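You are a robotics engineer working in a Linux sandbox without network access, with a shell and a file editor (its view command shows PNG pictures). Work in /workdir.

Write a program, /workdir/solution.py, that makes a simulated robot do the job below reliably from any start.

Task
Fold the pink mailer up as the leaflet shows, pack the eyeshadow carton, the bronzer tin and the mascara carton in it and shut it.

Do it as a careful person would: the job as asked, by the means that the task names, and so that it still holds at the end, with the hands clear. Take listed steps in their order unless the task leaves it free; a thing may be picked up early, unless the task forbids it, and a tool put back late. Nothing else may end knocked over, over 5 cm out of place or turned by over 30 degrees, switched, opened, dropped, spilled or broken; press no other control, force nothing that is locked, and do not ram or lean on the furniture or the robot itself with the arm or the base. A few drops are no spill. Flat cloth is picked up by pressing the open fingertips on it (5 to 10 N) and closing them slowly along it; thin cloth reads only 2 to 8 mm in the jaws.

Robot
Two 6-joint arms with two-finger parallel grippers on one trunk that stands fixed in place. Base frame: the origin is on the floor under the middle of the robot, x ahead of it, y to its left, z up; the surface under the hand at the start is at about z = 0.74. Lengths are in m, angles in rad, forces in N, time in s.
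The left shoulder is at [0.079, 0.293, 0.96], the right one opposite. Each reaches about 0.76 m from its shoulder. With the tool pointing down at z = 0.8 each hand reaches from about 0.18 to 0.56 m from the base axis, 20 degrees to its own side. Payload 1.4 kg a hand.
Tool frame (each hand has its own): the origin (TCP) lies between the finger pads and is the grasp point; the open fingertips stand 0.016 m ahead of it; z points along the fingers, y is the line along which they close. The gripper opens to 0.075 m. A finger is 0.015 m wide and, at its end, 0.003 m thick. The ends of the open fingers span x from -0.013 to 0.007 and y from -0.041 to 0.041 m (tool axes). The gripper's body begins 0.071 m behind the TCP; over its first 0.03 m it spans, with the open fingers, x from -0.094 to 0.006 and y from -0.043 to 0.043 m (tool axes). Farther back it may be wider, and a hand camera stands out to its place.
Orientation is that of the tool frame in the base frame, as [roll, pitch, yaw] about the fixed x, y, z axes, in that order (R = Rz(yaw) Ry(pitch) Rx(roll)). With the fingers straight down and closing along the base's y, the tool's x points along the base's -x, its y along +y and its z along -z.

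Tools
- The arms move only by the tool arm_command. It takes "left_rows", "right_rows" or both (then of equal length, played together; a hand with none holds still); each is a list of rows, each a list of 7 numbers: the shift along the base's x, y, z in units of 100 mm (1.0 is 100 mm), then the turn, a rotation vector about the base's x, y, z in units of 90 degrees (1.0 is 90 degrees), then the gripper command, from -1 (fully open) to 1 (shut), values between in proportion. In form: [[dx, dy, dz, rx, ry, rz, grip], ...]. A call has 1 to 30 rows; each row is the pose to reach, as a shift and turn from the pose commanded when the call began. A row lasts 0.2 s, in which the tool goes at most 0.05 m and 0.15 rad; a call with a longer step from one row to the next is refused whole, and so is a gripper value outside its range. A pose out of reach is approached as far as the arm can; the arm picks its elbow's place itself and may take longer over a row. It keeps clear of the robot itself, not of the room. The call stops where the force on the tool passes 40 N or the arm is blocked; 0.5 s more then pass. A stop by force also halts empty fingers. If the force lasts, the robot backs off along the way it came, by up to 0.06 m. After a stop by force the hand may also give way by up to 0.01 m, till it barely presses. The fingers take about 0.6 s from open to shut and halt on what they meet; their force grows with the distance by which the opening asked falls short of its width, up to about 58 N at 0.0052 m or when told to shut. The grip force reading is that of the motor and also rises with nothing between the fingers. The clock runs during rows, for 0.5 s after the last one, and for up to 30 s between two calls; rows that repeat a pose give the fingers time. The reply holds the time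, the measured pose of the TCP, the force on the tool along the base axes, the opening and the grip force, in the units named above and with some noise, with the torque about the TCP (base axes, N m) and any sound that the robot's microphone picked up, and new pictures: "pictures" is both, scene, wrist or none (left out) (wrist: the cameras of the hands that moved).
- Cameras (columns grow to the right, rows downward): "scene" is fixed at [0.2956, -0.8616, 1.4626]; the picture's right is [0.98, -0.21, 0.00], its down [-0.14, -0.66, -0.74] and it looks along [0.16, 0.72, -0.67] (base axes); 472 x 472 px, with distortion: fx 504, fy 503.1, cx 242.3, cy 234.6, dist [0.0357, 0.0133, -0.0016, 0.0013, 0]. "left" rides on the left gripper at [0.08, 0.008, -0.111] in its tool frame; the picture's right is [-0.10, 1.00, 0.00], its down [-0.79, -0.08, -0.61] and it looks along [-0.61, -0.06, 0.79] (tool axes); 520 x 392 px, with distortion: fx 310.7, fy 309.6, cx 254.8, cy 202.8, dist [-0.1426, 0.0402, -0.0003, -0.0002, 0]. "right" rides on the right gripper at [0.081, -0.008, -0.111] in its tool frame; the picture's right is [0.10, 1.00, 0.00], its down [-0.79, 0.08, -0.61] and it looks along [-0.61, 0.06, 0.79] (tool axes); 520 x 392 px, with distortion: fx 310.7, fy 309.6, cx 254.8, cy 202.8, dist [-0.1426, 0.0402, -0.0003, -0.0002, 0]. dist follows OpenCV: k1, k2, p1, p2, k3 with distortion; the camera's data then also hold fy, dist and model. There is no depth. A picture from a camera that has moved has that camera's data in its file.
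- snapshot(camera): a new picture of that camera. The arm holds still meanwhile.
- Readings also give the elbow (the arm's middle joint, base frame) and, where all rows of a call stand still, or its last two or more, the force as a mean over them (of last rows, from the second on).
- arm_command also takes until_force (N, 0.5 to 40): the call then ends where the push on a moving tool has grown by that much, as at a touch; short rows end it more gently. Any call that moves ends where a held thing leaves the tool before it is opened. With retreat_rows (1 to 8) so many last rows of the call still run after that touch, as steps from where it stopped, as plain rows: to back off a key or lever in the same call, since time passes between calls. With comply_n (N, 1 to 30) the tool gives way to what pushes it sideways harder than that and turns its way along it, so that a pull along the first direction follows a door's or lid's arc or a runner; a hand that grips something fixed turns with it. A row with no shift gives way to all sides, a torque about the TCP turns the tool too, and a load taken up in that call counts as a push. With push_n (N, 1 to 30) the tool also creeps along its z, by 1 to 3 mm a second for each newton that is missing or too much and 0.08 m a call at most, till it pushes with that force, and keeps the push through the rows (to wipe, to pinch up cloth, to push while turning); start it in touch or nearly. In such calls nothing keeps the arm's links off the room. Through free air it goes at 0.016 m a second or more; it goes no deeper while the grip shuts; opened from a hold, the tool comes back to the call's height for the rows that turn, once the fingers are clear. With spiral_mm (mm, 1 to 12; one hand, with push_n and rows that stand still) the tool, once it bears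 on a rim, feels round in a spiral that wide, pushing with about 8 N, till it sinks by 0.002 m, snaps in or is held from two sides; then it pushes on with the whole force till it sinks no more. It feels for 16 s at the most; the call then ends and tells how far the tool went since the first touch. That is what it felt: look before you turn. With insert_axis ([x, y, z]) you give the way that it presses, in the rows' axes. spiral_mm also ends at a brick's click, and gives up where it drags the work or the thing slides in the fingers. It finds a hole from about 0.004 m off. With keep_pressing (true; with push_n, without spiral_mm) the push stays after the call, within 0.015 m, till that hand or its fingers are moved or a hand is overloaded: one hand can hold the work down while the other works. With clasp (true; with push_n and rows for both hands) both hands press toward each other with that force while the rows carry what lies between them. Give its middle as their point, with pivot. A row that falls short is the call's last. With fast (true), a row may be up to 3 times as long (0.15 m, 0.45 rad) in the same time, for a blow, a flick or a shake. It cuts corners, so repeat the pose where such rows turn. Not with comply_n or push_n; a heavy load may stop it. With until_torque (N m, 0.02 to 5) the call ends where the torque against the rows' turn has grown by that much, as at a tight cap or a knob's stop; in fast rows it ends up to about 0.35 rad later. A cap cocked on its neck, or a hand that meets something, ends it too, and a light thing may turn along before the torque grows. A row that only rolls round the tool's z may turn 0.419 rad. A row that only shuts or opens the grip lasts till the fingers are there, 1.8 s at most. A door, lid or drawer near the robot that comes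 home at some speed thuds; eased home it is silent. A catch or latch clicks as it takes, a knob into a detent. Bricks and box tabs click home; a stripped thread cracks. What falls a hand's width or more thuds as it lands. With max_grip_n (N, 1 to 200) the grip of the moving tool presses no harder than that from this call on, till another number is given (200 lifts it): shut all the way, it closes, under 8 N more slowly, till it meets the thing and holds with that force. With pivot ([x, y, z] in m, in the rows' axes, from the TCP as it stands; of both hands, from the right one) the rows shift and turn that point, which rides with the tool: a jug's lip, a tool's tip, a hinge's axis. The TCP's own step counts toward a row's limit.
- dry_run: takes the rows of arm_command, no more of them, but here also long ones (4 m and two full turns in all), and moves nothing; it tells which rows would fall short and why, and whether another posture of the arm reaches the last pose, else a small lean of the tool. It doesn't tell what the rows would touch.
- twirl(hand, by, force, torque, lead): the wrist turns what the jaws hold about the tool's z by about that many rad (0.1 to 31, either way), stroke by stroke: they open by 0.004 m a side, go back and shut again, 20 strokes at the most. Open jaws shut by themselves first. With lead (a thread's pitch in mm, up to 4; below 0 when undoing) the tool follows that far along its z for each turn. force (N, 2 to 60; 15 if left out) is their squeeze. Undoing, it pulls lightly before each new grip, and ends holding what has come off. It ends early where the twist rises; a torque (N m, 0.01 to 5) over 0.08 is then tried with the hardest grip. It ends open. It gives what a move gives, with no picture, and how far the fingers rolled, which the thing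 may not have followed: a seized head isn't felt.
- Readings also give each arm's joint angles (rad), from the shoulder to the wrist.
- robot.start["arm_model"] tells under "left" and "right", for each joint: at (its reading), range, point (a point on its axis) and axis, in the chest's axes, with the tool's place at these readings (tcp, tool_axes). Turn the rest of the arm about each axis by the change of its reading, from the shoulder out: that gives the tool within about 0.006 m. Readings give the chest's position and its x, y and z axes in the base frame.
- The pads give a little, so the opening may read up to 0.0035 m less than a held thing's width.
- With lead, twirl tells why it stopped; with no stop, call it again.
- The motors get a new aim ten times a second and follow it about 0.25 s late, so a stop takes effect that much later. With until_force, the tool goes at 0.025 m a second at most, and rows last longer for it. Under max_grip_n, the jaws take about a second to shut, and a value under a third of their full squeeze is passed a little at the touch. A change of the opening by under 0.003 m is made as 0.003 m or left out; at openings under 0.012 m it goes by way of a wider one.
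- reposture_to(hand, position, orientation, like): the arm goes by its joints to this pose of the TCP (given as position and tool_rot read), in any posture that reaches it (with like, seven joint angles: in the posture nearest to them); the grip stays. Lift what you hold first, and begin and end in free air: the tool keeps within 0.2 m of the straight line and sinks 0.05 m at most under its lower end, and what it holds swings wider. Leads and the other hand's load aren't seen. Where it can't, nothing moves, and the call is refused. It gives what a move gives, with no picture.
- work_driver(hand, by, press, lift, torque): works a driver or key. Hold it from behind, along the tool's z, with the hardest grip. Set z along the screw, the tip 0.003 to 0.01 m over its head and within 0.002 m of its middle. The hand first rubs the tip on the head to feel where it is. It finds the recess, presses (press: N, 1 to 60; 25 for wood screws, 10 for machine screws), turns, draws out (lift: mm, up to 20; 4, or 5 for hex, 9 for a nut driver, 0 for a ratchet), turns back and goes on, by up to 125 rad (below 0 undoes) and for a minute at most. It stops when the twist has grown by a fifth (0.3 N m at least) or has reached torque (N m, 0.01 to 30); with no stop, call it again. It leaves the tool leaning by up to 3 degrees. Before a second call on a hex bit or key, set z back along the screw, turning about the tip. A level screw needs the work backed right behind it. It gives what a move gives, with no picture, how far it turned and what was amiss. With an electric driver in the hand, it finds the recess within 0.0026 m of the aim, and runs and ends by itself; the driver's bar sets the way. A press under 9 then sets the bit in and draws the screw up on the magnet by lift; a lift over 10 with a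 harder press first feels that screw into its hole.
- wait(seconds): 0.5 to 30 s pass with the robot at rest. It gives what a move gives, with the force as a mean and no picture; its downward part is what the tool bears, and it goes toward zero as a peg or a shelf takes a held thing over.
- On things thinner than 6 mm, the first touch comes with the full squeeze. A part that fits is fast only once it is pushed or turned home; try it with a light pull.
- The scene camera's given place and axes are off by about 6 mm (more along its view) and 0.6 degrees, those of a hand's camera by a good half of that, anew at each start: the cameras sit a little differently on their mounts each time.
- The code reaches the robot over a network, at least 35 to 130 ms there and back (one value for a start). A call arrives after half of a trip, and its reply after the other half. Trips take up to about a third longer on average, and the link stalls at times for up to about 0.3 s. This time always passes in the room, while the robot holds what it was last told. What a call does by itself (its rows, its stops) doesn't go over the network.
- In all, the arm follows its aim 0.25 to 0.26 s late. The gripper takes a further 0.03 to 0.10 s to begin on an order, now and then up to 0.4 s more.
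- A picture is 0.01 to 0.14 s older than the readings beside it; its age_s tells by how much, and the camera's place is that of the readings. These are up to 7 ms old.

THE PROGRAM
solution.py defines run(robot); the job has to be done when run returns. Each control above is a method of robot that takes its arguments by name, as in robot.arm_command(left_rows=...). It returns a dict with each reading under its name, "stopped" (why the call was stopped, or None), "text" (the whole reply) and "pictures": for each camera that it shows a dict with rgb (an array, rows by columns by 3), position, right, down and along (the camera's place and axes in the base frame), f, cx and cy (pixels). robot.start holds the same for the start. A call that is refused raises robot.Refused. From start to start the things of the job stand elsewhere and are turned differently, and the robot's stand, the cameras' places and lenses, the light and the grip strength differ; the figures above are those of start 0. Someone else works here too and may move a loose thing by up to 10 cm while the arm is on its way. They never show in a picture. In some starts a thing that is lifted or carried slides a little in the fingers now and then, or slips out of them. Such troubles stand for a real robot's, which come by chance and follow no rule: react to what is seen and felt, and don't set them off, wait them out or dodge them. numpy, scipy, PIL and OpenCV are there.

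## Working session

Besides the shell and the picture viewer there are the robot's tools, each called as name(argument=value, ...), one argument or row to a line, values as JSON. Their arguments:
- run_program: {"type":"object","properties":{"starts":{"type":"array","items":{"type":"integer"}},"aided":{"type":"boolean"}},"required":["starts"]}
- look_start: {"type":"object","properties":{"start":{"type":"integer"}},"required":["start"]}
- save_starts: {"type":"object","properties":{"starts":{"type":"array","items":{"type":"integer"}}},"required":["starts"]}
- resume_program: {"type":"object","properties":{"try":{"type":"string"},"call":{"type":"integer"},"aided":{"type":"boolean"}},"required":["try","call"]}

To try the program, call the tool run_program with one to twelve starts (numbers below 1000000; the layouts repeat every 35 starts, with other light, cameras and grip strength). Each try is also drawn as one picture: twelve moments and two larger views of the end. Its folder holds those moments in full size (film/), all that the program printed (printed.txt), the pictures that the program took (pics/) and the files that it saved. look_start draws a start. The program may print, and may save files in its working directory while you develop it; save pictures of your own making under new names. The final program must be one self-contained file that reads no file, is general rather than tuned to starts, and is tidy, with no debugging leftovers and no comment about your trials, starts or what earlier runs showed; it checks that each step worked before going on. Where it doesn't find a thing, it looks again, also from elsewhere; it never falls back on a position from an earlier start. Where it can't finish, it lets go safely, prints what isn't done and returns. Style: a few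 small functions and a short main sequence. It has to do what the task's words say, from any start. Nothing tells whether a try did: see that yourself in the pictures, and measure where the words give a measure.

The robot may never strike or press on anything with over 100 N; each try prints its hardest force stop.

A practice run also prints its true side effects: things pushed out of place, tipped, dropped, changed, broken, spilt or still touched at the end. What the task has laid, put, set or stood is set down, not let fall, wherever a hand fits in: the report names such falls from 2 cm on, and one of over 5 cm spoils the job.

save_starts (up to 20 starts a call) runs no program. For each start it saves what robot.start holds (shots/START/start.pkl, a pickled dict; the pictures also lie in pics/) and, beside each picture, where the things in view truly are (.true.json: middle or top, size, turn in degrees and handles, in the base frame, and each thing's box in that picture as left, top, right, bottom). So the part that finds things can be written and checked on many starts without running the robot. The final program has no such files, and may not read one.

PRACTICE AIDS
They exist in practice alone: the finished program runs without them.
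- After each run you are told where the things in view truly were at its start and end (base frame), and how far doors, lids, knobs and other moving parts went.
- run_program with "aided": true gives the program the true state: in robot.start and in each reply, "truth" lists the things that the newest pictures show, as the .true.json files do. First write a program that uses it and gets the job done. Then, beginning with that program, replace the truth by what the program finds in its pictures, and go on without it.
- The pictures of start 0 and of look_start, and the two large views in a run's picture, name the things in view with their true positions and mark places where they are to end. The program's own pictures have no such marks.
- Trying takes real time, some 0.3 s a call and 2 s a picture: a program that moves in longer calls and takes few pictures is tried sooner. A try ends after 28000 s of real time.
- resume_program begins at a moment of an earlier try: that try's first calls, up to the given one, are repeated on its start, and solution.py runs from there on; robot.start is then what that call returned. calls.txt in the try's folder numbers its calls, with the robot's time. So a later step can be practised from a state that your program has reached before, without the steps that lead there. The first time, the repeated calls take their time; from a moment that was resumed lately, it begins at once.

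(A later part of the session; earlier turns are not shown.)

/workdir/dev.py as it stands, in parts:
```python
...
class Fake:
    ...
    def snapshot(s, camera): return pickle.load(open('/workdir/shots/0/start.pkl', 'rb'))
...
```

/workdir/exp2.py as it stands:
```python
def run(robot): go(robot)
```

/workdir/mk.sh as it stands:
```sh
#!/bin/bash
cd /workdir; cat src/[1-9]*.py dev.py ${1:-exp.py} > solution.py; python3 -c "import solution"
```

View /workdir/runs/089_start116/film.png

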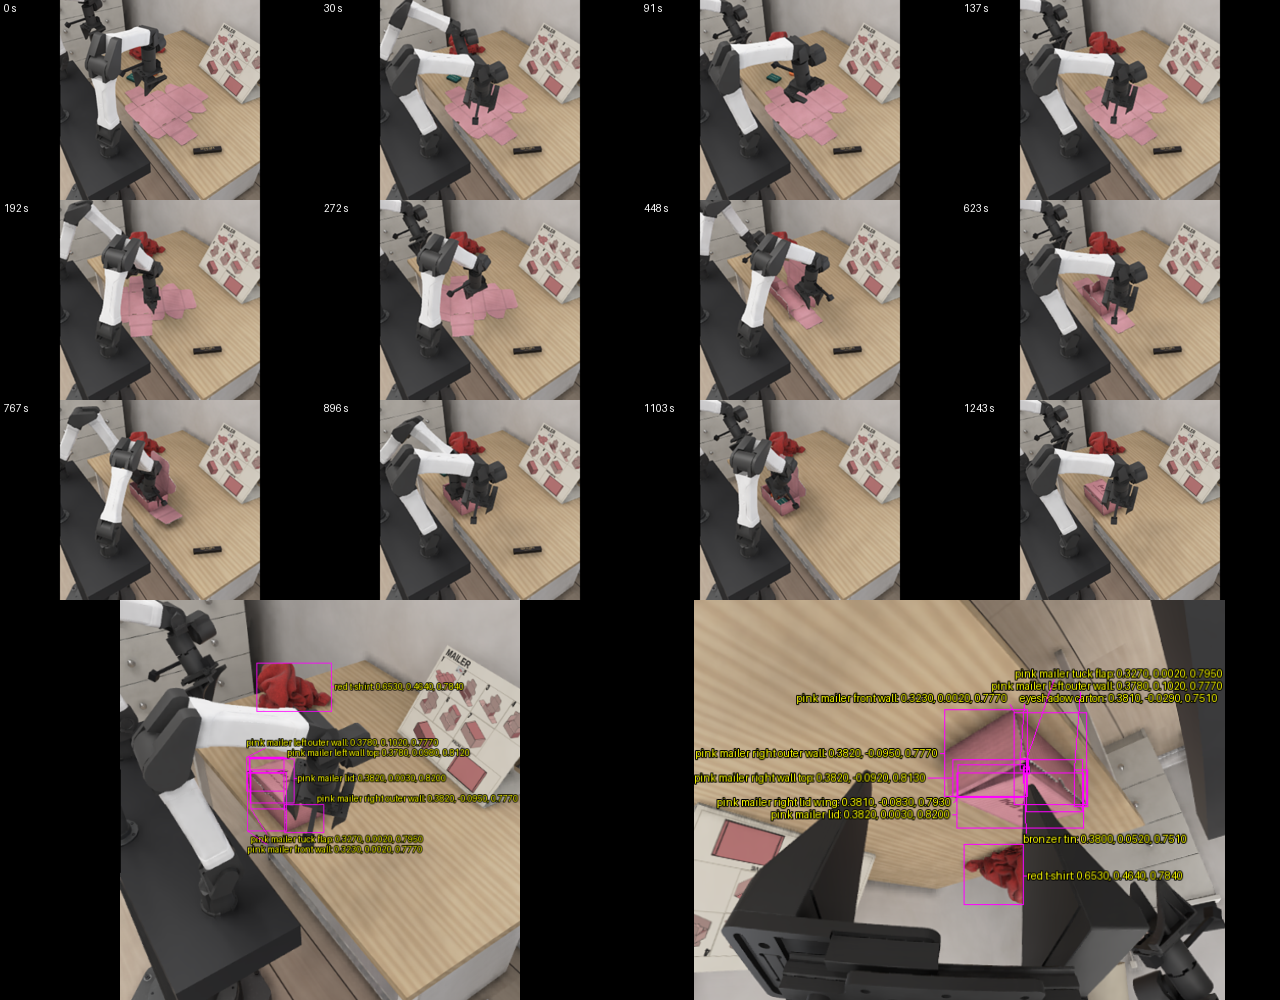

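```bash
cd /workdir; cat mont.py | head -20; python3 - <<'E'
import cv2,glob,numpy as np
fs=sorted(glob.glob('runs/089_start106/pics/*.png'))
L=[f for f in fs if 'left' in f][2:14:2]; R=[f for f in fs if 'right' in f][2:14:2]
im=[cv2.resize(cv2.imread(f),(260,196)) for f in L+R]
fs=sorted(glob.glob('runs/089_start105/pics/*left.png'))
print([f[-12:-9] for f in fs[-30:]])
im+=[cv2.resize(cv2.imread(f),(260,196)) for f in fs[-6:]]
cv2.imwrite('tmp/v.png',np.vstack([np.hstack(im[k:k+6]) for k in (0,6,12)]))
E
sed -n 1,125p src/30_vision.py
```

```text
import sys, cv2, numpy as np
def mont(paths, out, cols=3, scale=1.0, labels=None):
    ims=[cv2.imread(p) if isinstance(p,str) else p for p in paths]
    ims=[cv2.resize(i,None,fx=scale,fy=scale,interpolation=cv2.INTER_CUBIC if scale>1 else cv2.INTER_AREA) for i in ims]
    h=max(i.shape[0] for i in ims); w=max(i.shape[1] for i in ims)
    rows=(len(ims)+cols-1)//cols
    M=np.zeros((rows*h,cols*w,3),np.uint8)
    for k,i in enumerate(ims):
        r,c=divmod(k,cols)
        M[r*h:r*h+i.shape[0],c*w:c*w+i.shape[1]]=i
        lab = labels[k] if labels else (paths[k].split('/')[-1][:-4] if isinstance(paths[k],str) else str(k))
        cv2.putText(M,str(lab),(c*w+4,r*h+14),cv2.FONT_HERSHEY_SIMPLEX,0.45,(0,255,255),1,cv2.LINE_AA)
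    cv2.imwrite(out,M)
if __name__=='__main__':
    mont(sys.argv[4:],sys.argv[1],int(sys.argv[2]),float(sys.argv[3]))
['553', '556', '581', '591', '601', '604', '606', '623', '627', '629', '631', '647', '658', '668', '678', '688', '699', '709', '713', '716', '718', '734', '738', '740', '743', '759', '763', '765', '767', '783']


# ------------------------------------------------------------------------------ seeing

class View:
    """A picture with its camera's place C and axes R."""

    def __init__(self, picture):
        self.rgb, self.C = picture['rgb'], np.array(picture['position'], float)
        self.R = turn(turn_of(np.array([picture['right'], picture['down'], picture['along']]).T))
        self.pivot = self.C
        self.f = np.array([picture['f'], picture.get('fy', picture['f'])])
        self.middle = np.array([picture['cx'], picture['cy']], float)
        self.dist = np.array(picture.get('dist', np.zeros(5)), float)
        image = cv2.GaussianBlur(self.rgb.astype(np.float32), (0, 0), 0.7) + 4
        self.light = image.mean(2)
        self.red, self.yellow = np.log(image[..., 0] / image[..., 1]), np.log(image[..., 1] / image[..., 2])
        pink, warmth, lit = np.log(image) @ np.float32([0.45, -1, 0.55]), self.red + self.yellow, self.light > 62
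        self.wood = lit & (np.abs(pink + 0.06) < 0.1) & (warmth > 0.2)
        self.pink = pink - self.of_table(pink)
        self.card = lit & (self.pink > 0.15) & (self.pink < 0.55)
        grey = (self.light < 0.65 * self.of_table(self.light)) & (warmth < self.of_table(warmth) - 0.22) & ~self.card
        self.hidden = (grey | ~lit).astype(np.float32)  # by a hand or a shadow
        self.K = np.array([[self.f[0], 0, self.middle[0]], [0, self.f[1], self.middle[1]], [0, 0, 1]])

    def of_table(self, image):
        """The value that the image has on the bare table."""
        return np.median(image[self.wood]) if self.wood.any() else image.min()

    def project(self, points):
        X = (np.atleast_2d(points) - self.C) @ self.R
        xy = X[:, :2] / np.maximum(X[:, 2:], 1e-3)
        x, y = xy.T
        r2 = np.minimum(x * x + y * y, 1.8)
        k1, k2, p1, p2, k3 = self.dist
        bent = xy * (1 + k1 * r2 + k2 * r2 ** 2 + k3 * r2 ** 3)[:, None]
        bent += np.c_[2 * p1 * x * y + p2 * (r2 + 2 * x * x), p1 * (r2 + 2 * y * y) + 2 * p2 * x * y]
        return np.where(((r2 == 1.8) | (X[:, 2] < 0.02))[:, None], -1e4, bent * self.f + self.middle)

    def on_plane(self, pixels, z):
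        xy = cv2.undistortPointsIter(np.asarray(pixels, float).reshape(-1, 1, 2), self.K, self.dist, None, None, (3, 30, 1e-9))[:, 0]
        rays = np.c_[xy, np.ones(len(xy))] @ self.R.T
        return self.C + rays * (z - self.C[2]) / rays[:, 2:]

    def shows(self, pixels, margin=2):
        return ((pixels > margin) & (pixels < np.array(self.light.shape[::-1]) - 1 - margin)).all(-1)


def sample(image, pixels):
    x, y = np.moveaxis(pixels.astype(np.float32), -1, 0)
    return cv2.remap(image, x, y, cv2.INTER_LINEAR, borderMode=cv2.BORDER_REPLICATE)


def first_card(frames, eye, points):
    """How far along the ray from the eye through each point (which is at 1) the first card lies."""
    R, t = frames
    start = np.einsum('kji,kj->ki', R, eye - t)[:, None] * 1000
    way = np.einsum('kji,nj->kni', R, points - eye) * 1000
    far = -start[..., 2] / np.where(np.abs(way[..., 2]) < 1e-9, 1e-9, way[..., 2])
    u, v = np.moveaxis(np.clip(np.round(start[..., :2] + far[..., None] * way[..., :2] + (260, 140)), 0, (519, 459)).astype(int), -1, 0)
    return np.where(MASKS[np.arange(len(R))[:, None], v, u] & (far > 0), far, np.inf).min(0)


def edges_in(view, mailer):
    """The mailer's edges that the view should show: panel, point, pixel, way outward, kind, and if card lies behind."""
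    frames = R, t = mailer.frames()
    panel, kind = EDGES[:, 0].astype(int), EDGES[:, 5]
    point = np.einsum('nij,nj->ni', R[panel, :, :2], EDGES[:, 1:3] / 1000) + t[panel]
    out, normal = np.einsum('nij,nj->ni', R[panel, :, :2], EDGES[:, 3:5]), R[panel, :, 2]
    distance = np.linalg.norm(view.C - point, axis=1)[:, None]
    eye, along = (view.C - point) / distance, np.cross(normal, out)
    aside = np.cross(along, eye)
    aside *= (np.sign((aside * out).sum(1)) / np.linalg.norm(aside, axis=1))[:, None]
    into_parent = np.array([-R[NAMES.index(p.parent or 'floor')] @ p.out for p in PANELS.values()])[panel]
    face = (eye * normal).sum(1)
    seen = np.where(kind == CREASE, (into_parent * aside).sum(1) < -0.05, np.abs(face) > 0.12)
    point = point + np.where((kind == CREASE)[:, None], aside, normal * np.sign(face)[:, None]) * CARD / 2000
    pixel = view.project(point)
    outward = (view.project(point + along * 1e-3) - pixel)[:, ::-1] * (1, -1)
    sense = np.sign((outward * (view.project(point + aside * 1e-3) - pixel)).sum(1))
    outward *= (sense / (np.linalg.norm(outward, axis=1) + 1e-9))[:, None]
    gap, near = np.maximum(1.5 * distance / view.f[0], 0.0018), 0.006 / distance[:, 0]
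    inside, beyond = first_card(frames, view.C, point - aside * gap), first_card(frames, view.C, point + 2 * aside * gap)
    seen &= view.shows(pixel, 5) & (inside > 1 - near) & (beyond > np.where(kind == SLOT, 1 - near, 1 + near))
    edges = dict(panel=panel, point=point, pixel=pixel, outward=outward, kind=kind, card=np.isfinite(beyond) & (kind != SLOT))
    return {key: value[seen] for key, value in edges.items()}


def match_edges(view, mailer, reach):
    """Adds to each edge point how many pixels farther out the picture has it, and how surely."""
    edges = edges_in(view, mailer)
    if not len(edges['panel']):
        return dict(edges, offset=np.zeros(0), weight=np.zeros(0))
    steps = np.arange(-reach - 4, reach + 4.01, 0.5)
    pixels = edges['pixel'][:, None] + steps[:, None] * edges['outward'][:, None]
    pink, light = sample(view.pink, pixels), sample(view.light, pixels)
    strength = np.maximum(pink[:, 6:-10] - pink[:, 10:-6], 0) / 0.12
    shading = np.abs(np.log(light[:, 6:-10] / light[:, 10:-6])) / 0.25
    strength = np.maximum(strength, shading * edges['card'][:, None])
    hand = (sample(view.hidden, pixels[:, 16:]) > 0.5) & (edges['kind'] != SLOT)[:, None]
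    strength *= (pink[:, 4:-12] > 0.14) & (pink[:, 4:-12] < 0.55) & ~hand & view.shows(pixels[:, 8:-8])
    steps, i = steps[8:-8], np.arange(len(strength))
    best = np.clip((np.minimum(strength, 2) * (1 - 0.4 * np.abs(steps) / reach)).argmax(1), 1, len(steps) - 2)
    for _ in range(3):
        best = np.clip(best + np.sign(strength[i, best + 1] - strength[i, best - 1]).astype(int)
                       * (np.maximum(strength[i, best + 1], strength[i, best - 1]) > strength[i, best]), 1, len(steps) - 2)
    a, b, c = strength[i, best - 1], strength[i, best], strength[i, best + 1]
    offset = steps[best] + 0.5 * np.clip(0.5 * (a - c) / np.minimum(a - 2 * b + c, -1e-6), -1, 1)
    return dict(edges, offset=offset, weight=np.clip((b - 0.3) / 0.4, 0, 1) * (a > 0) * (c > 0))


def edge_slopes(view, mailer, edges):
    """How the edge points move outward in the picture with the mailer's pose and folds, and with the camera's pose."""
    point, (R, t) = edges['point'], mailer.frames()
    grad = np.stack([((view.project(point + e * 1e-4) - edges['pixel']) * edges['outward']).sum(1) / 1e-4 for e in np.eye(3)], 1)
    axes = np.einsum('kij,kj->ki', R, [p.axis for p in PANELS.values()])
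    hinges = np.einsum('kij,kj->ki', R, [p.hinge / 1000 for p in PANELS.values()]) + t
    folds = (np.cross(point[:, None] - hinges, grad[:, None]) * axes).sum(2) * MOVED_BY[edges['panel']]
    return np.c_[grad, np.cross(point - mailer.centre, grad), folds], -np.c_[grad, np.cross(point - view.pivot, grad)]


def fit(mailer, views, slide=(1e-6, 1e-6), folds=None, camera=(0.001, 0.004), reaches=(16, 10, 6, 4, 3, 3)):
    """Moves the mailer, its folds and the cameras, each about as far as given, till the edges lie on the pictures'.

    Returns the matched edges and the covariance of what was moved."""
```

View /workdir/tmp/v.png

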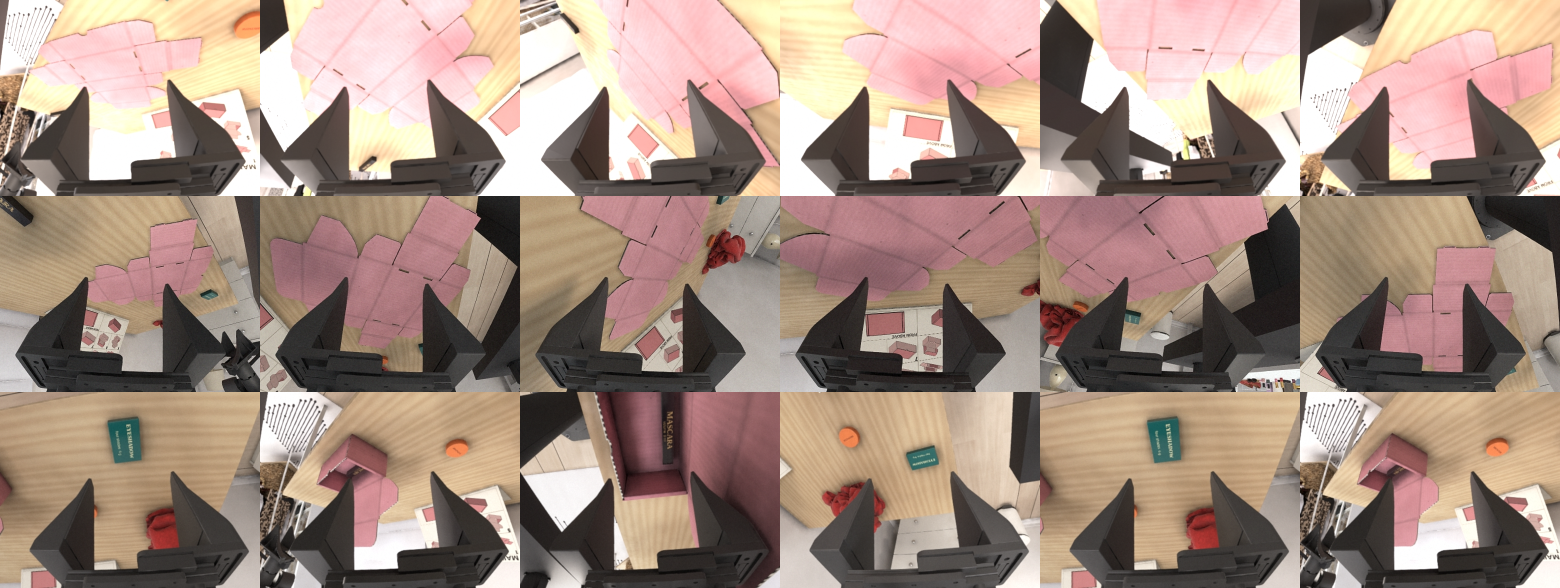

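```bash
cd /workdir; ./mk.sh exp2.py; sed -n 125,217p src/30_vision.py; python3 - <<'E'
import cv2,glob,numpy as np
fs=sorted(glob.glob('runs/089_start106/pics/*left.png'))
im=cv2.imread(fs[2])[...,::-1]; b=cv2.blur(im,(9,9))
for n,(x,y) in dict(card=(200,130),card2=(320,110),wood=(400,170),wood2=(200,40),tin=(495,50),white=(260,300),finger=(130,280)).items(): print(n,b[y,x])
im=cv2.imread(fs[4])[...,::-1]; b=cv2.blur(im,(9,9))
for n,(x,y) in dict(card=(200,100),card2=(320,110),wood=(490,60),wood2=(250,290),finger=(130,280)).items(): print(n,b[y,x])
E
```

```text
    Returns the matched edges and the covariance of what was moved."""
    n = 6 + len(NAMES)
    size = np.r_[slide[0], slide[0], 1e-6, 1e-6, 1e-6, slide[1], [np.radians((folds or {}).get(name, 1e-4)) for name in NAMES],
                 np.tile(np.repeat(camera, 3), len(views))]
    gone = np.zeros(len(size))
    for reach in reaches:
        matches, blocks = [match_edges(view, mailer, reach) for view in views], []
        for i, (view, edges) in enumerate(zip(views, matches)):
            blocks.append(np.zeros((len(edges['panel']), len(size))))
            blocks[i][:, :n], blocks[i][:, n + 6 * i:n + 6 * i + 6] = edge_slopes(view, mailer, edges)
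        J = np.vstack(blocks) * size
        offset, weight = (np.concatenate([edges[key] for edges in matches]) for key in ('offset', 'weight'))
        step = np.zeros(len(size))
        for share in (1, 0.6, 0.35, 0.25):
            width = max(reach * share, 0.8)
            w = weight / (1 + ((offset - J @ step) / width) ** 2) ** 2 / max(1.5, width) ** 2
            H = J.T @ (J * w[:, None]) + np.eye(len(size))
            step = np.linalg.solve(H, J.T @ (w * offset) - gone)
        gone += step
        step *= size
        mailer.centre, mailer.R = mailer.centre + step[:3], turn(step[3:6]) @ mailer.R
        for name, change in zip(NAMES, np.degrees(step[6:n])):
            mailer.fold[name] += change
        for view, change in zip(views, step[n:].reshape(-1, 6)):
            spin = turn(change[3:])
            view.C, view.R = view.pivot + spin @ (view.C - view.pivot) + change[:3], spin @ view.R
            view.pivot = view.pivot + change[:3]
    return matches, np.linalg.inv(H) * np.outer(size, size)


def agreeing(edges):
    return (edges['weight'] > 0.3) & (np.abs(edges['offset']) < 1.5)


def from_above(view, image, z=TABLE):
    """The image laid on a level plane, on the grid of GRID; zero where the view doesn't reach."""
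    pixels = view.project(np.c_[GRID.reshape(-1, 2), np.full(GRID.size // 2, z)]).reshape(GRID.shape)
    return sample(image.astype(np.float32), pixels) * view.shows(pixels)


CELL = 0.004
GRID = np.stack(np.meshgrid(np.arange(-0.1, 0.95, CELL), np.arange(-0.7, 0.7, CELL)), -1)


def find_blank(views):
    """The flat blank's pose, to a centimetre or two, or None."""
    pink = sum(from_above(view, view.card) for view in views)
    half, best = 85, (0, None)
    for yaw in range(-180, 180, 3):
        shape = np.zeros((2 * half + 1, 2 * half + 1), np.float32)
        for panel in PANELS.values():
            cv2.fillPoly(shape, [np.round(panel.outline @ yawed(yaw)[:2, :2].T / 1000 / CELL + half).astype(np.int32)], 1)
        score = cv2.matchTemplate(pink, shape, cv2.TM_CCORR) / shape.sum()
        row, column = np.unravel_index(score.argmax(), score.shape)
        if score.max() > best[0]:
            best = (score.max(), Mailer(*GRID[row + half, column + half], yaw))
    return best[1] if best[0] > 0.4 else None


def find_leaflet(views):
    """How far ahead the foot of the leaflet's stand is, which is white where the table is brown."""
    white = lit = 0
    for view in views:
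        warmth, bright = view.red + view.yellow, view.light > 0.6 * view.of_table(view.light)
        white = white + from_above(view, bright & (warmth < view.of_table(warmth) - 0.13) & (view.pink < 0.14))
        lit = lit + from_above(view, bright)
    x, y = np.moveaxis(GRID, -1, 0)
    stand = cv2.morphologyEx(((white > 0.6 * lit) & (lit > 0.5) & (x > 0.55) & (np.abs(y + 0.05) < 0.17)).astype(np.uint8),
                             cv2.MORPH_OPEN, np.ones((3, 3), np.uint8))
    return x[stand > 0].min(initial=0.95)


def find_fingertip(view, guess):
    """The pixel of an open finger's end, which stands dark against what lies behind it, or None."""
    x0, y0 = int(guess[0]) - 30, int(guess[1]) - 30
    window = view.light[y0:y0 + 60, x0:x0 + 60]
    low, high = np.percentile(window, [4, 60])
    count, labels, stats, _ = cv2.connectedComponentsWithStats((window < (low + high) / 2).astype(np.uint8))
    if count < 2 or high < 1.6 * low:
        return None
    finger = 1 + stats[1:, 4].argmax()
    top = stats[finger, 1]
    if not 4 <= top <= 50:
        return None
    left = max(int(np.mean(np.nonzero(labels[top] == finger))) - 10, 0)
    end = window[top - 3:top + 8, left:left + 21]
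    behind = np.median(end[:2])
    cover = np.clip((behind - end) / max(behind - np.percentile(end, 5), 1), 0, 1)
    cover[cover < 0.15] = 0
    width, rows = cover.sum(1), np.arange(len(end))
    y = np.interp(3, np.maximum.accumulate(width), rows)
    x = np.interp(y + 1, rows, cover @ np.arange(end.shape[1]) / np.maximum(width, 1e-6))
    return np.array([x0 + left + x, y0 + top - 3 + y])
card [255 218 222]
card2 [255 215 216]
wood [254 247 189]
wood2 [255 248 192]
tin [255 169 104]
white [255 255 255]
finger [80 69 63]
card [255 226 228]
card2 [255 203 208]
wood [249 205 159]
wood2 [255 236 188]
finger [83 70 65]
```

run_program(
  starts=[105,116],
  aided=true,
)

```text
start 105: the program ran to its end; ended at 1225 s after 489 calls; force stops 0; side effects: none; picture: runs/090_start105/film.png
truly, at the start (base frame, m): pink mailer middle [0.478, -0.037, 0.741], turned -151.0 degrees; eyeshadow carton middle [0.379, 0.263, 0.748], turned 55.0 degrees; pink mailer inside top [0.479, -0.041, 0.743], turned -151.0 degrees; bronzer tin middle [0.537, 0.27, 0.748], turned 6.0 degrees; mascara carton middle [0.432, -0.478, 0.749], turned 160.0 degrees; pink mailer right back ear middle [0.418, -0.175, 0.741], turned to 0.0 degrees (shut 90.0, open 0.0); pink mailer right wall top middle [0.327, -0.122, 0.741], turned to -0.0 degrees (shut 90.0, open 0.0); pink mailer right inner wall middle [0.294, -0.141, 0.741], turned to -0.0 degrees (shut 90.0, open 0.0); pink mailer right outer wall middle [0.361, -0.103, 0.741], turned to -0.0 degrees (shut 90.0, open 0.0); pink mailer right lid wing middle [0.468, -0.252, 0.741], turned to 0.0 degrees (shut 90.0, open 0.0); pink mailer right front ear middle [0.328, -0.017, 0.741], turned to -0.0 degrees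 (shut 90.0, open 0.0); pink mailer back wall middle [0.523, -0.117, 0.741], turned to -0.0 degrees (shut 90.0, open 0.0); pink mailer lid middle [0.567, -0.196, 0.741], turned to -0.0 degrees (shut 90.0, open 0.0); pink mailer front wall middle [0.432, 0.043, 0.741], turned to 0.0 degrees (shut 90.0, open 0.0); pink mailer tuck flap middle [0.61, -0.272, 0.741], turned to -0.0 degrees (shut 90.0, open 0.0); pink mailer left back ear middle [0.627, -0.057, 0.741], turned to 0.0 degrees (shut 90.0, open 0.0)
truly, at the end (base frame, m): pink mailer left wall top middle [0.374, 0.104, 0.813], turned to 89.1 degrees (shut 90.0, open 0.0); pink mailer right wall top middle [0.389, -0.086, 0.813], turned to 90.4 degrees (shut 90.0, open 0.0); pink mailer left outer wall middle [0.374, 0.107, 0.777], turned to 89.6 degrees (shut 90.0, open 0.0); pink mailer right outer wall middle [0.389, -0.089, 0.777], turned to 89.6 degrees (shut 90.0, open 0.0); pink mailer left inner wall middle [0.375, 0.1, 0.778], turned to 90.3 degrees (shut 90.0, open 0.0); pink mailer left lid wing middle [0.377, 0.094, 0.784], turned to 94.6 degrees (shut 90.0, open 0.0); pink mailer right inner wall middle [0.388, -0.082, 0.778], turned to 89.0 degrees (shut 90.0, open 0.0); pink mailer lid middle [0.382, 0.009, 0.81], turned to 91.3 degrees (shut 90.0, open 0.0); pink mailer front wall middle [0.325, 0.005, 0.777], turned to 89.3 degrees (shut 90.0, open 0.0); pink mailer tuck flap middle [0.328, 0.005, 0.776], turned to 88.3 degrees (shut 90.0, open 0.0); pink mailer back wall middle [0.437, 0.013, 0.777], turned to 91.1 degrees (shut 90.0, open 0.0); red t-shirt middle [0.653, 0.514, 0.784], its own corners (two of the hem, then the upper outer ends) [[0.66, 0.42, 0.743], [0.634, 0.524, 0.742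], [0.781, 0.433, 0.752], [0.593, 0.445, 0.741]], the middle of its top edge [0.684, 0.624, 0.745], 12% lying open
truly, parts that move: pink mailer right back ear turns from 90 (shut) to 0 (open) degrees: 0 at the start, -38.9 to 155.1 on the way, 89.5 at the end; pink mailer right wall top turns from 90 (shut) to 0 (open) degrees: -0 at the start, -0.1 to 99.4 on the way, 90.4 at the end; pink mailer right inner wall turns from 90 (shut) to 0 (open) degrees: -0 at the start, -0 to 107.9 on the way, 89 at the end; pink mailer right outer wall turns from 90 (shut) to 0 (open) degrees: -0 at the start, -0.2 to 90.4 on the way, 89.6 at the end; pink mailer right lid wing turns from 90 (shut) to 0 (open) degrees: 0 at the start, 0 to 152.9 on the way, 90.6 at the end; pink mailer right front ear turns from 90 (shut) to 0 (open) degrees: -0 at the start, -61 to 154.9 on the way, 89.5 at the end; pink mailer back wall turns from 90 (shut) to 0 (open) degrees: -0 at the start, -0.3 to 150.9 on the way, 91.1 at the end; pink mailer lid turns from 90 (shut) to 0 (open) degrees: -0 at the start, -13.4 to 91.4 on the way, 91.3 at the end
[s0 call 53 t=79]
[s1 call 78 t=139]
[s2 call 146 t=330]
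[s3 call 183 t=436]
[s4 call 258 t=673]
[s5 call 296 t=764]
[s6 call 350 t=902]
[s7 call 385 t=971]
[s8 call 407 t=1012]
[s9 call 429 t=1052]
[s10 call 475 t=1178]
[s11 call 489 t=1225]
DONE

start 116: the program ran to its end; ended at 1285 s after 534 calls; force stops 3, the hardest at 45 N; side effects: none; picture: runs/090_start116/film.png
truly, at the start (base frame, m): pink mailer middle [0.401, -0.114, 0.741], turned -86.0 degrees; eyeshadow carton middle [0.44, 0.213, 0.748], turned -69.0 degrees; pink mailer inside top [0.405, -0.114, 0.743], turned -86.0 degrees; bronzer tin middle [0.569, 0.196, 0.748], turned 148.0 degrees; mascara carton middle [0.445, -0.45, 0.749], turned -27.0 degrees; pink mailer front wall middle [0.309, -0.121, 0.741], turned to -0.0 degrees (shut 90.0, open 0.0); pink mailer right front ear middle [0.32, -0.241, 0.741], turned to -0.0 degrees (shut 90.0, open 0.0); pink mailer right outer wall middle [0.411, -0.248, 0.741], turned to -0.0 degrees (shut 90.0, open 0.0); pink mailer left front ear middle [0.301, -0.002, 0.741], turned to -0.0 degrees (shut 90.0, open 0.0); pink mailer right wall top middle [0.414, -0.287, 0.741], turned to 0.0 degrees (shut 90.0, open 0.0); pink mailer right inner wall middle [0.417, -0.325, 0.741], turned to 0.0 degrees (shut 90.0, open 0.0); pink mailer left outer wall middle [0.39, 0.019, 0.741], turned to -0.0 degrees (shut 90.0, open 0.0); pink mailer back wall middle [0.493, -0.107, 0.741], turned to -0.0 degrees (shut 90.0, open 0.0); pink mailer right back ear middle [0.501, -0.227, 0.741], turned to 0.0 degrees (shut 90.0, open 0.0); pink mailer left wall top middle [0.387, 0.058, 0.741], turned to 0.0 degrees (shut 90.0, open 0.0); pink mailer left back ear middle [0.482, 0.013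, 0.741], turned to 0.0 degrees (shut 90.0, open 0.0)
truly, at the end (base frame, m): pink mailer left wall top middle [0.365, 0.098, 0.812], turned to 92.3 degrees (shut 90.0, open 0.0); pink mailer right wall top middle [0.372, -0.092, 0.813], turned to 89.9 degrees (shut 90.0, open 0.0); pink mailer left outer wall middle [0.365, 0.102, 0.777], turned to 89.6 degrees (shut 90.0, open 0.0); pink mailer left inner wall middle [0.365, 0.094, 0.777], turned to 87.1 degrees (shut 90.0, open 0.0); pink mailer left lid wing middle [0.367, 0.088, 0.784], turned to 95.4 degrees (shut 90.0, open 0.0); pink mailer right outer wall middle [0.372, -0.095, 0.777], turned to 89.6 degrees (shut 90.0, open 0.0); pink mailer right inner wall middle [0.371, -0.088, 0.778], turned to 89.5 degrees (shut 90.0, open 0.0); pink mailer lid middle [0.369, 0.003, 0.81], turned to 91.5 degrees (shut 90.0, open 0.0); pink mailer front wall middle [0.312, 0.001, 0.777], turned to 89.4 degrees (shut 90.0, open 0.0); red t-shirt middle [0.653, 0.464, 0.784], its own corners (two of the hem, then the upper outer ends) [[0.66, 0.37, 0.743], [0.634, 0.474, 0.742], [0.781, 0.383, 0.752], [0.593, 0.395, 0.741]], the middle of its top edge [0.684, 0.574, 0.745], 12% lying open
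truly, parts that move: pink mailer front wall turns from 90 (shut) to 0 (open) degrees: -0 at the start, -0 to 154 on the way, 89.4 at the end; pink mailer right front ear turns from 90 (shut) to 0 (open) degrees: -0 at the start, -54.7 to 160.7 on the way, 89.5 at the end; pink mailer right outer wall turns from 90 (shut) to 0 (open) degrees: -0 at the start, -0.5 to 90.4 on the way, 89.6 at the end; pink mailer left front ear turns from 90 (shut) to 0 (open) degrees: -0 at the start, -54.7 to 157 on the way, 89.5 at the end; pink mailer right wall top turns from 90 (shut) to 0 (open) degrees: 0 at the start, -0.1 to 99.5 on the way, 89.9 at the end; pink mailer right inner wall turns from 90 (shut) to 0 (open) degrees: 0 at the start, 0 to 109.6 on the way, 89.5 at the end; pink mailer left outer wall turns from 90 (shut) to 0 (open) degrees: -0 at the start, -0.2 to 90.5 on the way, 89.6 at the end; pink mailer back wall turns from 90 (shut) to 0 (open) degrees: -0 at the start, -0.6 to 154.1 on the way, 90.9 at the end
[s0 call 53 t=77]
[s1 call 97 t=177]
[s2 call 157 t=349]
[s3 call 184 t=432]
[s4 call 259 t=663]
[s5 call 297 t=755]
336 TROUBLE stopped in row 8 (left hand): the force on the tool passed its limit at 45 N (the readings are from af
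[s6 call 378 t=931]
[s7 call 430 t=1035]
[s8 call 452 t=1075]
[s9 call 474 t=1114]
[s10 call 520 t=1238]
[s11 call 534 t=1284]
DONE
```

```bash
cd /workdir; tail -34 runs/089_start105/calls.txt | awk '{printf "%s:%s%s ",$1,$2,substr($4,1,1)} END{print ""}'; grep -v "arm_command$\|snapshot$\|wait$" runs/089_start105/calls.txt | tail -12; grep -n "picked\|set \|inside\|wing \|LLW\|RLW\|lid down" runs/090_start105/log.txt | cut -c1-170 | tail -24; grep -n "picked\|set \|inside\|wing \|LLW\|RLW\|lid down" runs/090_start116/log.txt | cut -c1-170 | tail -18; tail -22 runs/089_start116/calls.txt | awk '{printf "%s:%s%s ",$1,$2,substr($4,1,1)} END{print ""}'
```

```text
697:1514.6s 698:1514.7s 699:1519.3a 700:1520.5a 701:1520.7s 702:1527.4a 703:1527.5s 704:1531.0a 705:1531.1s 706:1533.0a 707:1535.3a 708:1536.3a 709:1539.2a 710:1540.4a 711:1541.4a 712:1542.7a 713:1543.9a 714:1545.2a 715:1546.2a 716:1547.4a 717:1548.7a 718:1550.1a 719:1552.8a 720:1554.8a 721:1555.0s 722:1555.1s 723:1556.7a 724:1558.0a 725:1559.2a 726:1560.4a 727:1561.5a 728:1562.7a 729:1564.0a 730:1565.2a 
326 836.2 s reposture_to
330 842.5 s reposture_to
340 860.5 s reposture_to
6:66 picked eyeshadow carton w51.1 h2.6 eyes=379,264,31,56,0
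7:68 set eyeshadow carton w51.1 e[-3. -0.  6.] eyes=370,387,8,1,0
65:372 picked mascara carton w19.1 h2.4 masc=432,-478,31,159,0
66:377 set mascara carton w19.1 e[-3. -0.  1.] masc=419,9,15,-89,21
67:382 inside mascara carton 0.48 [12. 39.] masc=421,9,12,-89,0
71:394 picked eyeshadow carton w51.1 h2.7 eyes=368,385,32,1,1
72:399 set eyeshadow carton w51.1 e[ 2. -2.  5.] lid=-8 eyes=380,-22,12,-89,1
73:404 inside eyeshadow carton 1.84 [34. -9.] @380,11,0,-87,0 lid=-1 eyes=377,-22,11,-88,0 masc=421,9,12,-86,0
77:416 picked bronzer tin w51.9 h2.9 bron=536,271,30,7,0
78:421 set bronzer tin w51.9 e[ 2. -2.  3.] @380,11,2,-87,1 BW=87 lid=-9 bron=375,49,12,-62,1
79:426 inside bronzer tin 1.11 [-37. -10.] @378,11,0,-86,0 BW=89 lid=-1 bron=372,48,11,-61,0
82:435 left wing l[-48.  40. 121.] e[ 1.  1. -0.] LLW=160 lid=-3
83:443 == 376,0,-87 err 5,0,-0.8 | LLW=95 lid=-2
84:449 right wing r[ 51.  40. 120.] e[ 2.  1. -1.] @380,11,0,-86,0 lid=-4 RLW=153
85:457 == 379,1,-87 err 5,1,-1.4 | lid=-1 RLW=91 eyes=379,-21,11,-87,0 bron=375,49,11,-61,0 masc=424,10,12,-87,0
87:475 == 381,-1,-88 err 3,0,-0.6 LLW:89/95 | BW=89 lid=-1 TF=57
89:477 == 381,-1,-88 err 3,0,-0.6 LLW:89/95 | 
90:481 lid down [-4. -6.  3.] BW=91 lid=48 TF=117
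91:482 lid down [ 6. -6. -3.] @382,9,0,-86,0 lid=91 TF=88 eyes=380,-24,11,-87,0 bron=376,47,11,-61,0 masc=425,8,12,-86,0
92:489 == 378,-2,-87 err 3,-1,-0.8 LLW:89/95 | 
10:87 set bronzer tin w51.9 e[1. 0. 7.] eyes=431,383,8,3,0 bron=469,471,8,174,0
70:401 picked eyeshadow carton w51.3 h4.3 eyes=430,305,29,5,0
71:403 set eyeshadow carton w51.3 e[-1. -3.  2.] eyes=429,377,8,0,0
73:417 picked mascara carton w19.4 h4.0 masc=444,-450,29,-27,0
74:422 set mascara carton w19.2 e[0. 1. 8.] masc=412,8,15,90,20
75:427 inside mascara carton 0.43 [12. 41.] masc=414,8,12,89,0
79:439 picked eyeshadow carton w50.9 h4.7 eyes=427,373,31,0,0
80:444 set eyeshadow carton w50.9 e[ 5. -7.  1.] BW=88 lid=-8 eyes=370,-26,12,-90,1
81:449 inside eyeshadow carton 2.10 [34. -6.] @367,6,0,-88,0 lid=-1 eyes=368,-26,11,-89,0 masc=412,8,12,92,0
85:461 picked bronzer tin w52.4 h5.1 bron=468,467,30,174,0
86:466 set bronzer tin w52.1 e[ 3. -6.  1.] lid=-10 bron=363,49,11,81,0
87:471 inside bronzer tin 1.16 [-40.  -8.] @364,6,0,-87,0 lid=-1 eyes=366,-26,11,-88,0 bron=361,49,11,82,0 masc=409,9,12,93,0
90:480 left wing l[-46.  43. 116.] e[ 3.  4. -5.] @366,6,0,-87,0 BW=89 LLW=161 lid=-3 eyes=368,-25,11,-88,0
91:488 == 378,2,-88 err 5,-1,-0.5 | LLW=96
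92:494 right wing r[ 50.  38. 120.] e[ 1.  1. -1.] RLW=155
93:502 == 379,3,-88 err 5,0,-1.0 | RLW=92 bron=364,50,11,81,0 masc=411,9,12,93,0
98:526 lid down [-5. -5.  1.] BW=91 lid=52 TF=115
99:527 lid down [ 7. -5. -1.] @368,3,0,-88,0 lid=91 TF=88 eyes=370,-29,11,-89,0 bron=366,47,11,80,0 masc=413,5,12,92,0
500:1184.3a 501:1185.5a 502:1187.9a 503:1189.1a 504:1193.0a 505:1196.6a 506:1196.6s 507:1196.7s 508:1199.7s 509:1199.8s 510:1205.8a 511:1207.1a 512:1210.2a 513:1216.4a 514:1222.8a 515:1233.4w 516:1235.8a 517:1237.2a 518:1240.4a 519:1243.2a 520:1243.3s 521:1243.4s 
```

```bash
cd /workdir; cat > solution.py <<'E'
def run(robot):
    s = robot.start
    print({k: s[k] for k in s if k.split('_')[-1] in ('position', 'rot', 'width', 'force') and 'chest' not in k}, s.get('stopped'))
    seen = {}
    for cam in ('left', 'right', 'scene'):
        for t in robot.snapshot(camera=cam).get('truth') or []:
            seen[t['name']] = t
    for n, t in seen.items():
        if any(w in n for w in ('carton', 'tin', 'lid', 'flap', 'back wall')) or n == 'pink mailer':
            print(n, t.get('centre'), t.get('yaw'), t.get('tilt'), t.get('now'))
E
```

```text
(no output)
```

resume_program(
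  try="089_start105",
  call=709,
  aided=true,
)

```text
start 105: the program ran to its end; ended at 1540 s after 3 calls; force stops 4, the hardest at 44 N; side effects: none; picture: runs/091_start105/film.png
truly, at the start (base frame, m): pink mailer middle [0.478, -0.037, 0.741], turned -151.0 degrees; eyeshadow carton middle [0.379, 0.263, 0.748], turned 55.0 degrees; pink mailer inside top [0.479, -0.041, 0.743], turned -151.0 degrees; bronzer tin middle [0.537, 0.27, 0.748], turned 6.0 degrees; mascara carton middle [0.432, -0.478, 0.749], turned 160.0 degrees; pink mailer right back ear middle [0.418, -0.175, 0.741], turned to 0.0 degrees (shut 90.0, open 0.0); pink mailer right wall top middle [0.327, -0.122, 0.741], turned to -0.0 degrees (shut 90.0, open 0.0); pink mailer right inner wall middle [0.294, -0.141, 0.741], turned to -0.0 degrees (shut 90.0, open 0.0); pink mailer right outer wall middle [0.361, -0.103, 0.741], turned to -0.0 degrees (shut 90.0, open 0.0); pink mailer right lid wing middle [0.468, -0.252, 0.741], turned to 0.0 degrees (shut 90.0, open 0.0); pink mailer right front ear middle [0.328, -0.017, 0.741], turned to -0.0 degrees (shut 90.0, open 0.0); pink mailer back wall middle [0.523, -0.117, 0.741], turned to -0.0 degrees (shut 90.0, open 0.0); pink mailer lid middle [0.567, -0.196, 0.741], turned to -0.0 degrees (shut 90.0, open 0.0); pink mailer front wall middle [0.432, 0.043, 0.741], turned to 0.0 degrees (shut 90.0, open 0.0); pink mailer tuck flap middle [0.61, -0.272, 0.741], turned to -0.0 degrees (shut 90.0, open 0.0); pink mailer left back ear middle [0.627, -0.057, 0.741], turned to 0.0 degrees (shut 90.0, open 0.0)
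truly, at the end (base frame, m): pink mailer middle [0.391, 0.011, 0.741], turned -89.0 degrees; eyeshadow carton middle [0.368, 0.386, 0.748], turned 1.0 degrees; pink mailer inside top [0.395, 0.011, 0.743], turned -89.0 degrees; bronzer tin middle [0.537, 0.27, 0.748], turned 6.0 degrees; mascara carton middle [0.423, 0.007, 0.752], turned -90.0 degrees; pink mailer right lid wing middle [0.452, -0.101, 0.867], turned to 0.0 degrees (shut 90.0, open 0.0); pink mailer right wall top middle [0.394, -0.085, 0.813], turned to 89.4 degrees (shut 90.0, open 0.0); pink mailer left outer wall middle [0.389, 0.109, 0.777], turned to 89.6 degrees (shut 90.0, open 0.0); pink mailer right outer wall middle [0.394, -0.088, 0.777], turned to 89.6 degrees (shut 90.0, open 0.0); pink mailer right inner wall middle [0.394, -0.081, 0.778], turned to 90.0 degrees (shut 90.0, open 0.0); pink mailer left wall top middle [0.389, 0.106, 0.812], turned to 91.9 degrees (shut 90.0, open 0.0); pink mailer left inner wall middle [0.389, 0.102, 0.777], turned to 87.5 degrees (shut 90.0, open 0.0); pink mailer left lid wing middle [0.446, 0.125, 0.867], turned to 1.0 degrees (shut 90.0, open 0.0); red t-shirt middle [0.653, 0.514, 0.784], its own corners (two of the hem, then the upper outer ends) [[0.66, 0.42, 0.743], [0.634, 0.524, 0.742], [0.781, 0.433, 0.752], [0.593, 0.445, 0.741]], the middle of its top edge [0.684, 0.624, 0.745], 12% lying open; pink mailer tuck flap middle [0.451, 0.012, 0.954], turned to -0.4 degrees (shut 90.0, open 0.0); pink mailer lid middle [0.449, 0.012, 0.867], turned to -1.2 degrees (shut 90.0, open 0.0)
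truly, parts that move: pink mailer right back ear turns from 90 (shut) to 0 (open) degrees: 0 at the start, -37.4 to 155 on the way, 89.5 at the end; pink mailer right wall top turns from 90 (shut) to 0 (open) degrees: -0 at the start, -0.1 to 99.2 on the way, 89.4 at the end; pink mailer right inner wall turns from 90 (shut) to 0 (open) degrees: -0 at the start, -0 to 107.3 on the way, 90 at the end; pink mailer right outer wall turns from 90 (shut) to 0 (open) degrees: -0 at the start, -0.2 to 90.4 on the way, 89.6 at the end; pink mailer right lid wing turns from 90 (shut) to 0 (open) degrees: 0 at the start, 0 to 0.1 on the way, 0 at the end; pink mailer right front ear turns from 90 (shut) to 0 (open) degrees: -0 at the start, -58.1 to 156.4 on the way, 89.5 at the end; pink mailer back wall turns from 90 (shut) to 0 (open) degrees: -0 at the start, -0.3 to 150.6 on the way, 90.1 at the end; pink mailer lid turns from 90 (shut) to 0 (open) degrees: -0 at the start, -2.7 to 6.9 on the way, -1.2 at the end
{'left_position': [0.3775, 0.3799, 0.7739], 'left_tool_rot': [3.033, 0.311, 3.067], 'left_force': [2.8, 1.6, -2.3], 'left_width': 0.0359, 'left_grasp_force': 0.0, 'right_position': [0.3061, -0.282, 0.9489], 'right_tool_rot': [3.013, 0.478, -2.43], 'right_force': [0.6, -0.9, 2.0], 'right_width': 0.0749, 'right_grasp_force': 0.0} None
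pink mailer [0.391, 0.011, 0.741] -89.0 0 None
eyeshadow carton [0.368, 0.386, 0.748] 1.0 0 None
bronzer tin [0.537, 0.27, 0.748] 6.0 0 None
mascara carton [0.423, 0.007, 0.752] -90.0 0 None
pink mailer right lid wing [0.452, -0.101, 0.867] None None 0.0
pink mailer left lid wing [0.446, 0.125, 0.867] None None 1.0
pink mailer tuck flap [0.451, 0.012, 0.954] None None -0.4
pink mailer lid [0.449, 0.012, 0.867] None None -1.2
```

resume_program(
  try="089_start116",
  call=515,
  aided=true,
)

```text
start 116: the program ran to its end; ended at 1234 s after 3 calls; force stops 4, the hardest at 45 N; side effects: gift back is still touched; gift lid is still touched; picture: runs/092_start116/film.png
truly, at the start (base frame, m): pink mailer middle [0.401, -0.114, 0.741], turned -86.0 degrees; eyeshadow carton middle [0.44, 0.213, 0.748], turned -69.0 degrees; pink mailer inside top [0.405, -0.114, 0.743], turned -86.0 degrees; bronzer tin middle [0.569, 0.196, 0.748], turned 148.0 degrees; mascara carton middle [0.445, -0.45, 0.749], turned -27.0 degrees; pink mailer front wall middle [0.309, -0.121, 0.741], turned to -0.0 degrees (shut 90.0, open 0.0); pink mailer right front ear middle [0.32, -0.241, 0.741], turned to -0.0 degrees (shut 90.0, open 0.0); pink mailer right outer wall middle [0.411, -0.248, 0.741], turned to -0.0 degrees (shut 90.0, open 0.0); pink mailer left front ear middle [0.301, -0.002, 0.741], turned to -0.0 degrees (shut 90.0, open 0.0); pink mailer right wall top middle [0.414, -0.287, 0.741], turned to 0.0 degrees (shut 90.0, open 0.0); pink mailer right inner wall middle [0.417, -0.325, 0.741], turned to 0.0 degrees (shut 90.0, open 0.0); pink mailer left outer wall middle [0.39, 0.019, 0.741], turned to -0.0 degrees (shut 90.0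, open 0.0); pink mailer back wall middle [0.493, -0.107, 0.741], turned to -0.0 degrees (shut 90.0, open 0.0); pink mailer right back ear middle [0.501, -0.227, 0.741], turned to 0.0 degrees (shut 90.0, open 0.0); pink mailer left wall top middle [0.387, 0.058, 0.741], turned to 0.0 degrees (shut 90.0, open 0.0); pink mailer left back ear middle [0.482, 0.013, 0.741], turned to 0.0 degrees (shut 90.0, open 0.0)
truly, at the end (base frame, m): pink mailer middle [0.38, 0.003, 0.741], turned -89.0 degrees; eyeshadow carton middle [0.381, -0.029, 0.751], turned -90.0 degrees; pink mailer tuck flap middle [0.327, 0.002, 0.794], turned to 95.9 degrees (shut 90.0, open 0.0); pink mailer lid middle [0.382, 0.003, 0.819], turned to 82.8 degrees (shut 90.0, open 0.0); pink mailer front wall middle [0.323, 0.002, 0.777], turned to 89.2 degrees (shut 90.0, open 0.0); pink mailer back wall middle [0.436, 0.004, 0.777], turned to 90.1 degrees (shut 90.0, open 0.0); pink mailer left outer wall middle [0.378, 0.102, 0.777], turned to 89.6 degrees (shut 90.0, open 0.0); pink mailer left lid wing middle [0.377, 0.085, 0.794], turned to 101.8 degrees (shut 90.0, open 0.0); pink mailer left wall top middle [0.378, 0.098, 0.812], turned to 92.9 degrees (shut 90.0, open 0.0); pink mailer right lid wing middle [0.381, -0.083, 0.793], turned to 90.6 degrees (shut 90.0, open 0.0); pink mailer right wall top middle [0.382, -0.092, 0.813], turned to 90.4 degrees (shut 90.0, open 0.0); pink mailer right outer wall middle [0.382, -0.095, 0.777], turned to 89.6 degrees (shut 90.0, open 0.0); red t-shirt middle [0.653, 0.464, 0.784], its own corners (two of the hem, then the upper outer ends) [[0.66, 0.37, 0.743], [0.634, 0.474, 0.742], [0.781, 0.383, 0.752], [0.593, 0.395, 0.741]], the middle of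 its top edge [0.684, 0.574, 0.745], 12% lying open
truly, parts that move: pink mailer front wall turns from 90 (shut) to 0 (open) degrees: -0 at the start, -0 to 153.8 on the way, 89.2 at the end; pink mailer right front ear turns from 90 (shut) to 0 (open) degrees: -0 at the start, -53.7 to 161.9 on the way, 89.5 at the end; pink mailer right outer wall turns from 90 (shut) to 0 (open) degrees: -0 at the start, -0.5 to 90.4 on the way, 89.6 at the end; pink mailer left front ear turns from 90 (shut) to 0 (open) degrees: -0 at the start, -53.7 to 155.6 on the way, 89.5 at the end; pink mailer right wall top turns from 90 (shut) to 0 (open) degrees: 0 at the start, -0.1 to 99.5 on the way, 90.4 at the end; pink mailer right inner wall turns from 90 (shut) to 0 (open) degrees: 0 at the start, 0 to 107.1 on the way, 89.1 at the end; pink mailer left outer wall turns from 90 (shut) to 0 (open) degrees: -0 at the start, -0.3 to 90.6 on the way, 89.6 at the end; pink mailer back wall turns from 90 (shut) to 0 (open) degrees: -0 at the start, -0 to 153.7 on the way, 90.1 at the end
{'left_position': [0.4505, 0.0711, 0.7582], 'left_tool_rot': [-2.138, -0.002, 2.981], 'left_force': [3.8, 0.6, -1.8], 'left_width': 0.0, 'left_grasp_force': 36.6, 'right_position': [0.3363, 0.0278, 0.8376], 'right_tool_rot': [3.131, 0.401, -1.578], 'right_force': [-1.7, -2.1, 17.2], 'right_width': 0.0646, 'right_grasp_force': 0.0} None
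pink mailer [0.38, 0.003, 0.741] -89.0 0 None
eyeshadow carton [0.381, -0.029, 0.751] -90.0 0 None
bronzer tin [0.38, 0.052, 0.751] 78.0 1 None
mascara carton [0.424, 0.002, 0.752] 91.0 0 None
pink mailer tuck flap [0.327, 0.002, 0.794] None None 95.9
pink mailer lid [0.382, 0.003, 0.819] None None 82.8
pink mailer back wall [0.436, 0.004, 0.777] None None 90.2
pink mailer left lid wing [0.377, 0.085, 0.794] None None 101.7
pink mailer right lid wing [0.38, -0.083, 0.793] None None 90.6
```

```bash
cd /workdir; cp tmp/final_v3.py solution.py; ls runs | tail -2; for d in $(ls runs | tail -2); do ls runs/$d/pics | tail -6; done
```

```text
091_start105
092_start116
773_left.json
773_left.png
774_right.json
774_right.png
775_scene.json
775_scene.png
575_left.json
575_left.png
576_right.json
576_right.png
577_scene.json
577_scene.png
```

```bash
cd /workdir; python3 mont.py tmp/v.png 2 1.0 runs/091_start105/pics/773_left.png runs/089_start105/pics/767_left.png; cat runs/091_start105/pics/773_left.json | tr -d ' \n' | cut -c1-330; echo; grep -h "picked" runs/0{74,75,76,86,90}*/log.txt | grep -o " h[-0-9.]*" | tr -d ' h' | sort -n | tr '\n' ' '; echo; grep -h "picked" runs/0{74,75,76,86,90}*/log.txt | awk '{print $3,$5,$6}' | grep -v "w19\.\|w5[0-3]\." | head
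```

```text
{"position":[0.2665,0.3835,0.8563],"right":[0.1351,0.9818,0.1332],"down":[0.554,-0.1863,0.8114],"along":[0.8214,-0.0358,-0.5692],"f":310.7,"cx":254.8,"cy":202.8,"fy":309.6,"dist":[-0.1426,0.0402,-0.0003,-0.0002,0],"model":"radial","age_s":0.035}

-4.5 0.9 1.1 1.1 1.2 1.6 1.6 1.6 1.7 1.7 1.7 1.8 1.8 1.8 1.9 2.0 2.1 2.2 2.2 2.3 2.3 2.3 2.3 2.3 2.3 2.4 2.4 2.5 2.5 2.5 2.5 2.6 2.6 2.6 2.6 2.6 2.7 2.7 2.7 2.7 2.7 2.7 2.7 2.7 2.8 2.8 2.8 2.8 2.8 2.8 2.9 2.9 2.9 2.9 2.9 3.0 3.0 3.0 3.0 3.0 3.0 3.0 3.1 3.1 3.1 3.1 3.1 3.2 3.2 3.2 3.2 3.2 3.2 3.2 3.2 3.3 3.3 3.3 3.3 3.3 3.3 3.3 3.3 3.3 3.4 3.4 3.4 3.4 3.5 3.5 3.5 3.5 3.5 3.5 3.5 3.5 3.5 3.5 3.6 3.6 3.6 3.6 3.6 3.7 3.7 3.7 3.7 3.7 3.7 3.8 3.8 3.8 3.8 3.8 3.8 3.9 3.9 3.9 3.9 3.9 3.9 3.9 4.0 4.0 4.0 4.0 4.0 4.0 4.0 4.1 4.1 4.1 4.1 4.1 4.1 4.1 4.2 4.2 4.2 4.2 4.2 4.2 4.2 4.2 4.2 4.3 4.3 4.3 4.3 4.3 4.3 4.3 4.3 4.4 4.4 4.4 4.4 4.5 4.5 4.5 4.5 4.7 4.7 4.7 4.8 4.8 4.8 4.9 4.9 4.9 5.1 5.2 5.4 5.4 5.5 5.5 5.5 5.6 5.8 6.0 7.2 8.4 8.8 
eyeshadow w14.9 h3.1
bronzer w18.0 h1.6
eyeshadow w18.0 h3.3
mascara w0.0 h5.4
bronzer w0.0 h8.4
bronzer w17.8 h4.1
mascara w0.0 h4.4
```

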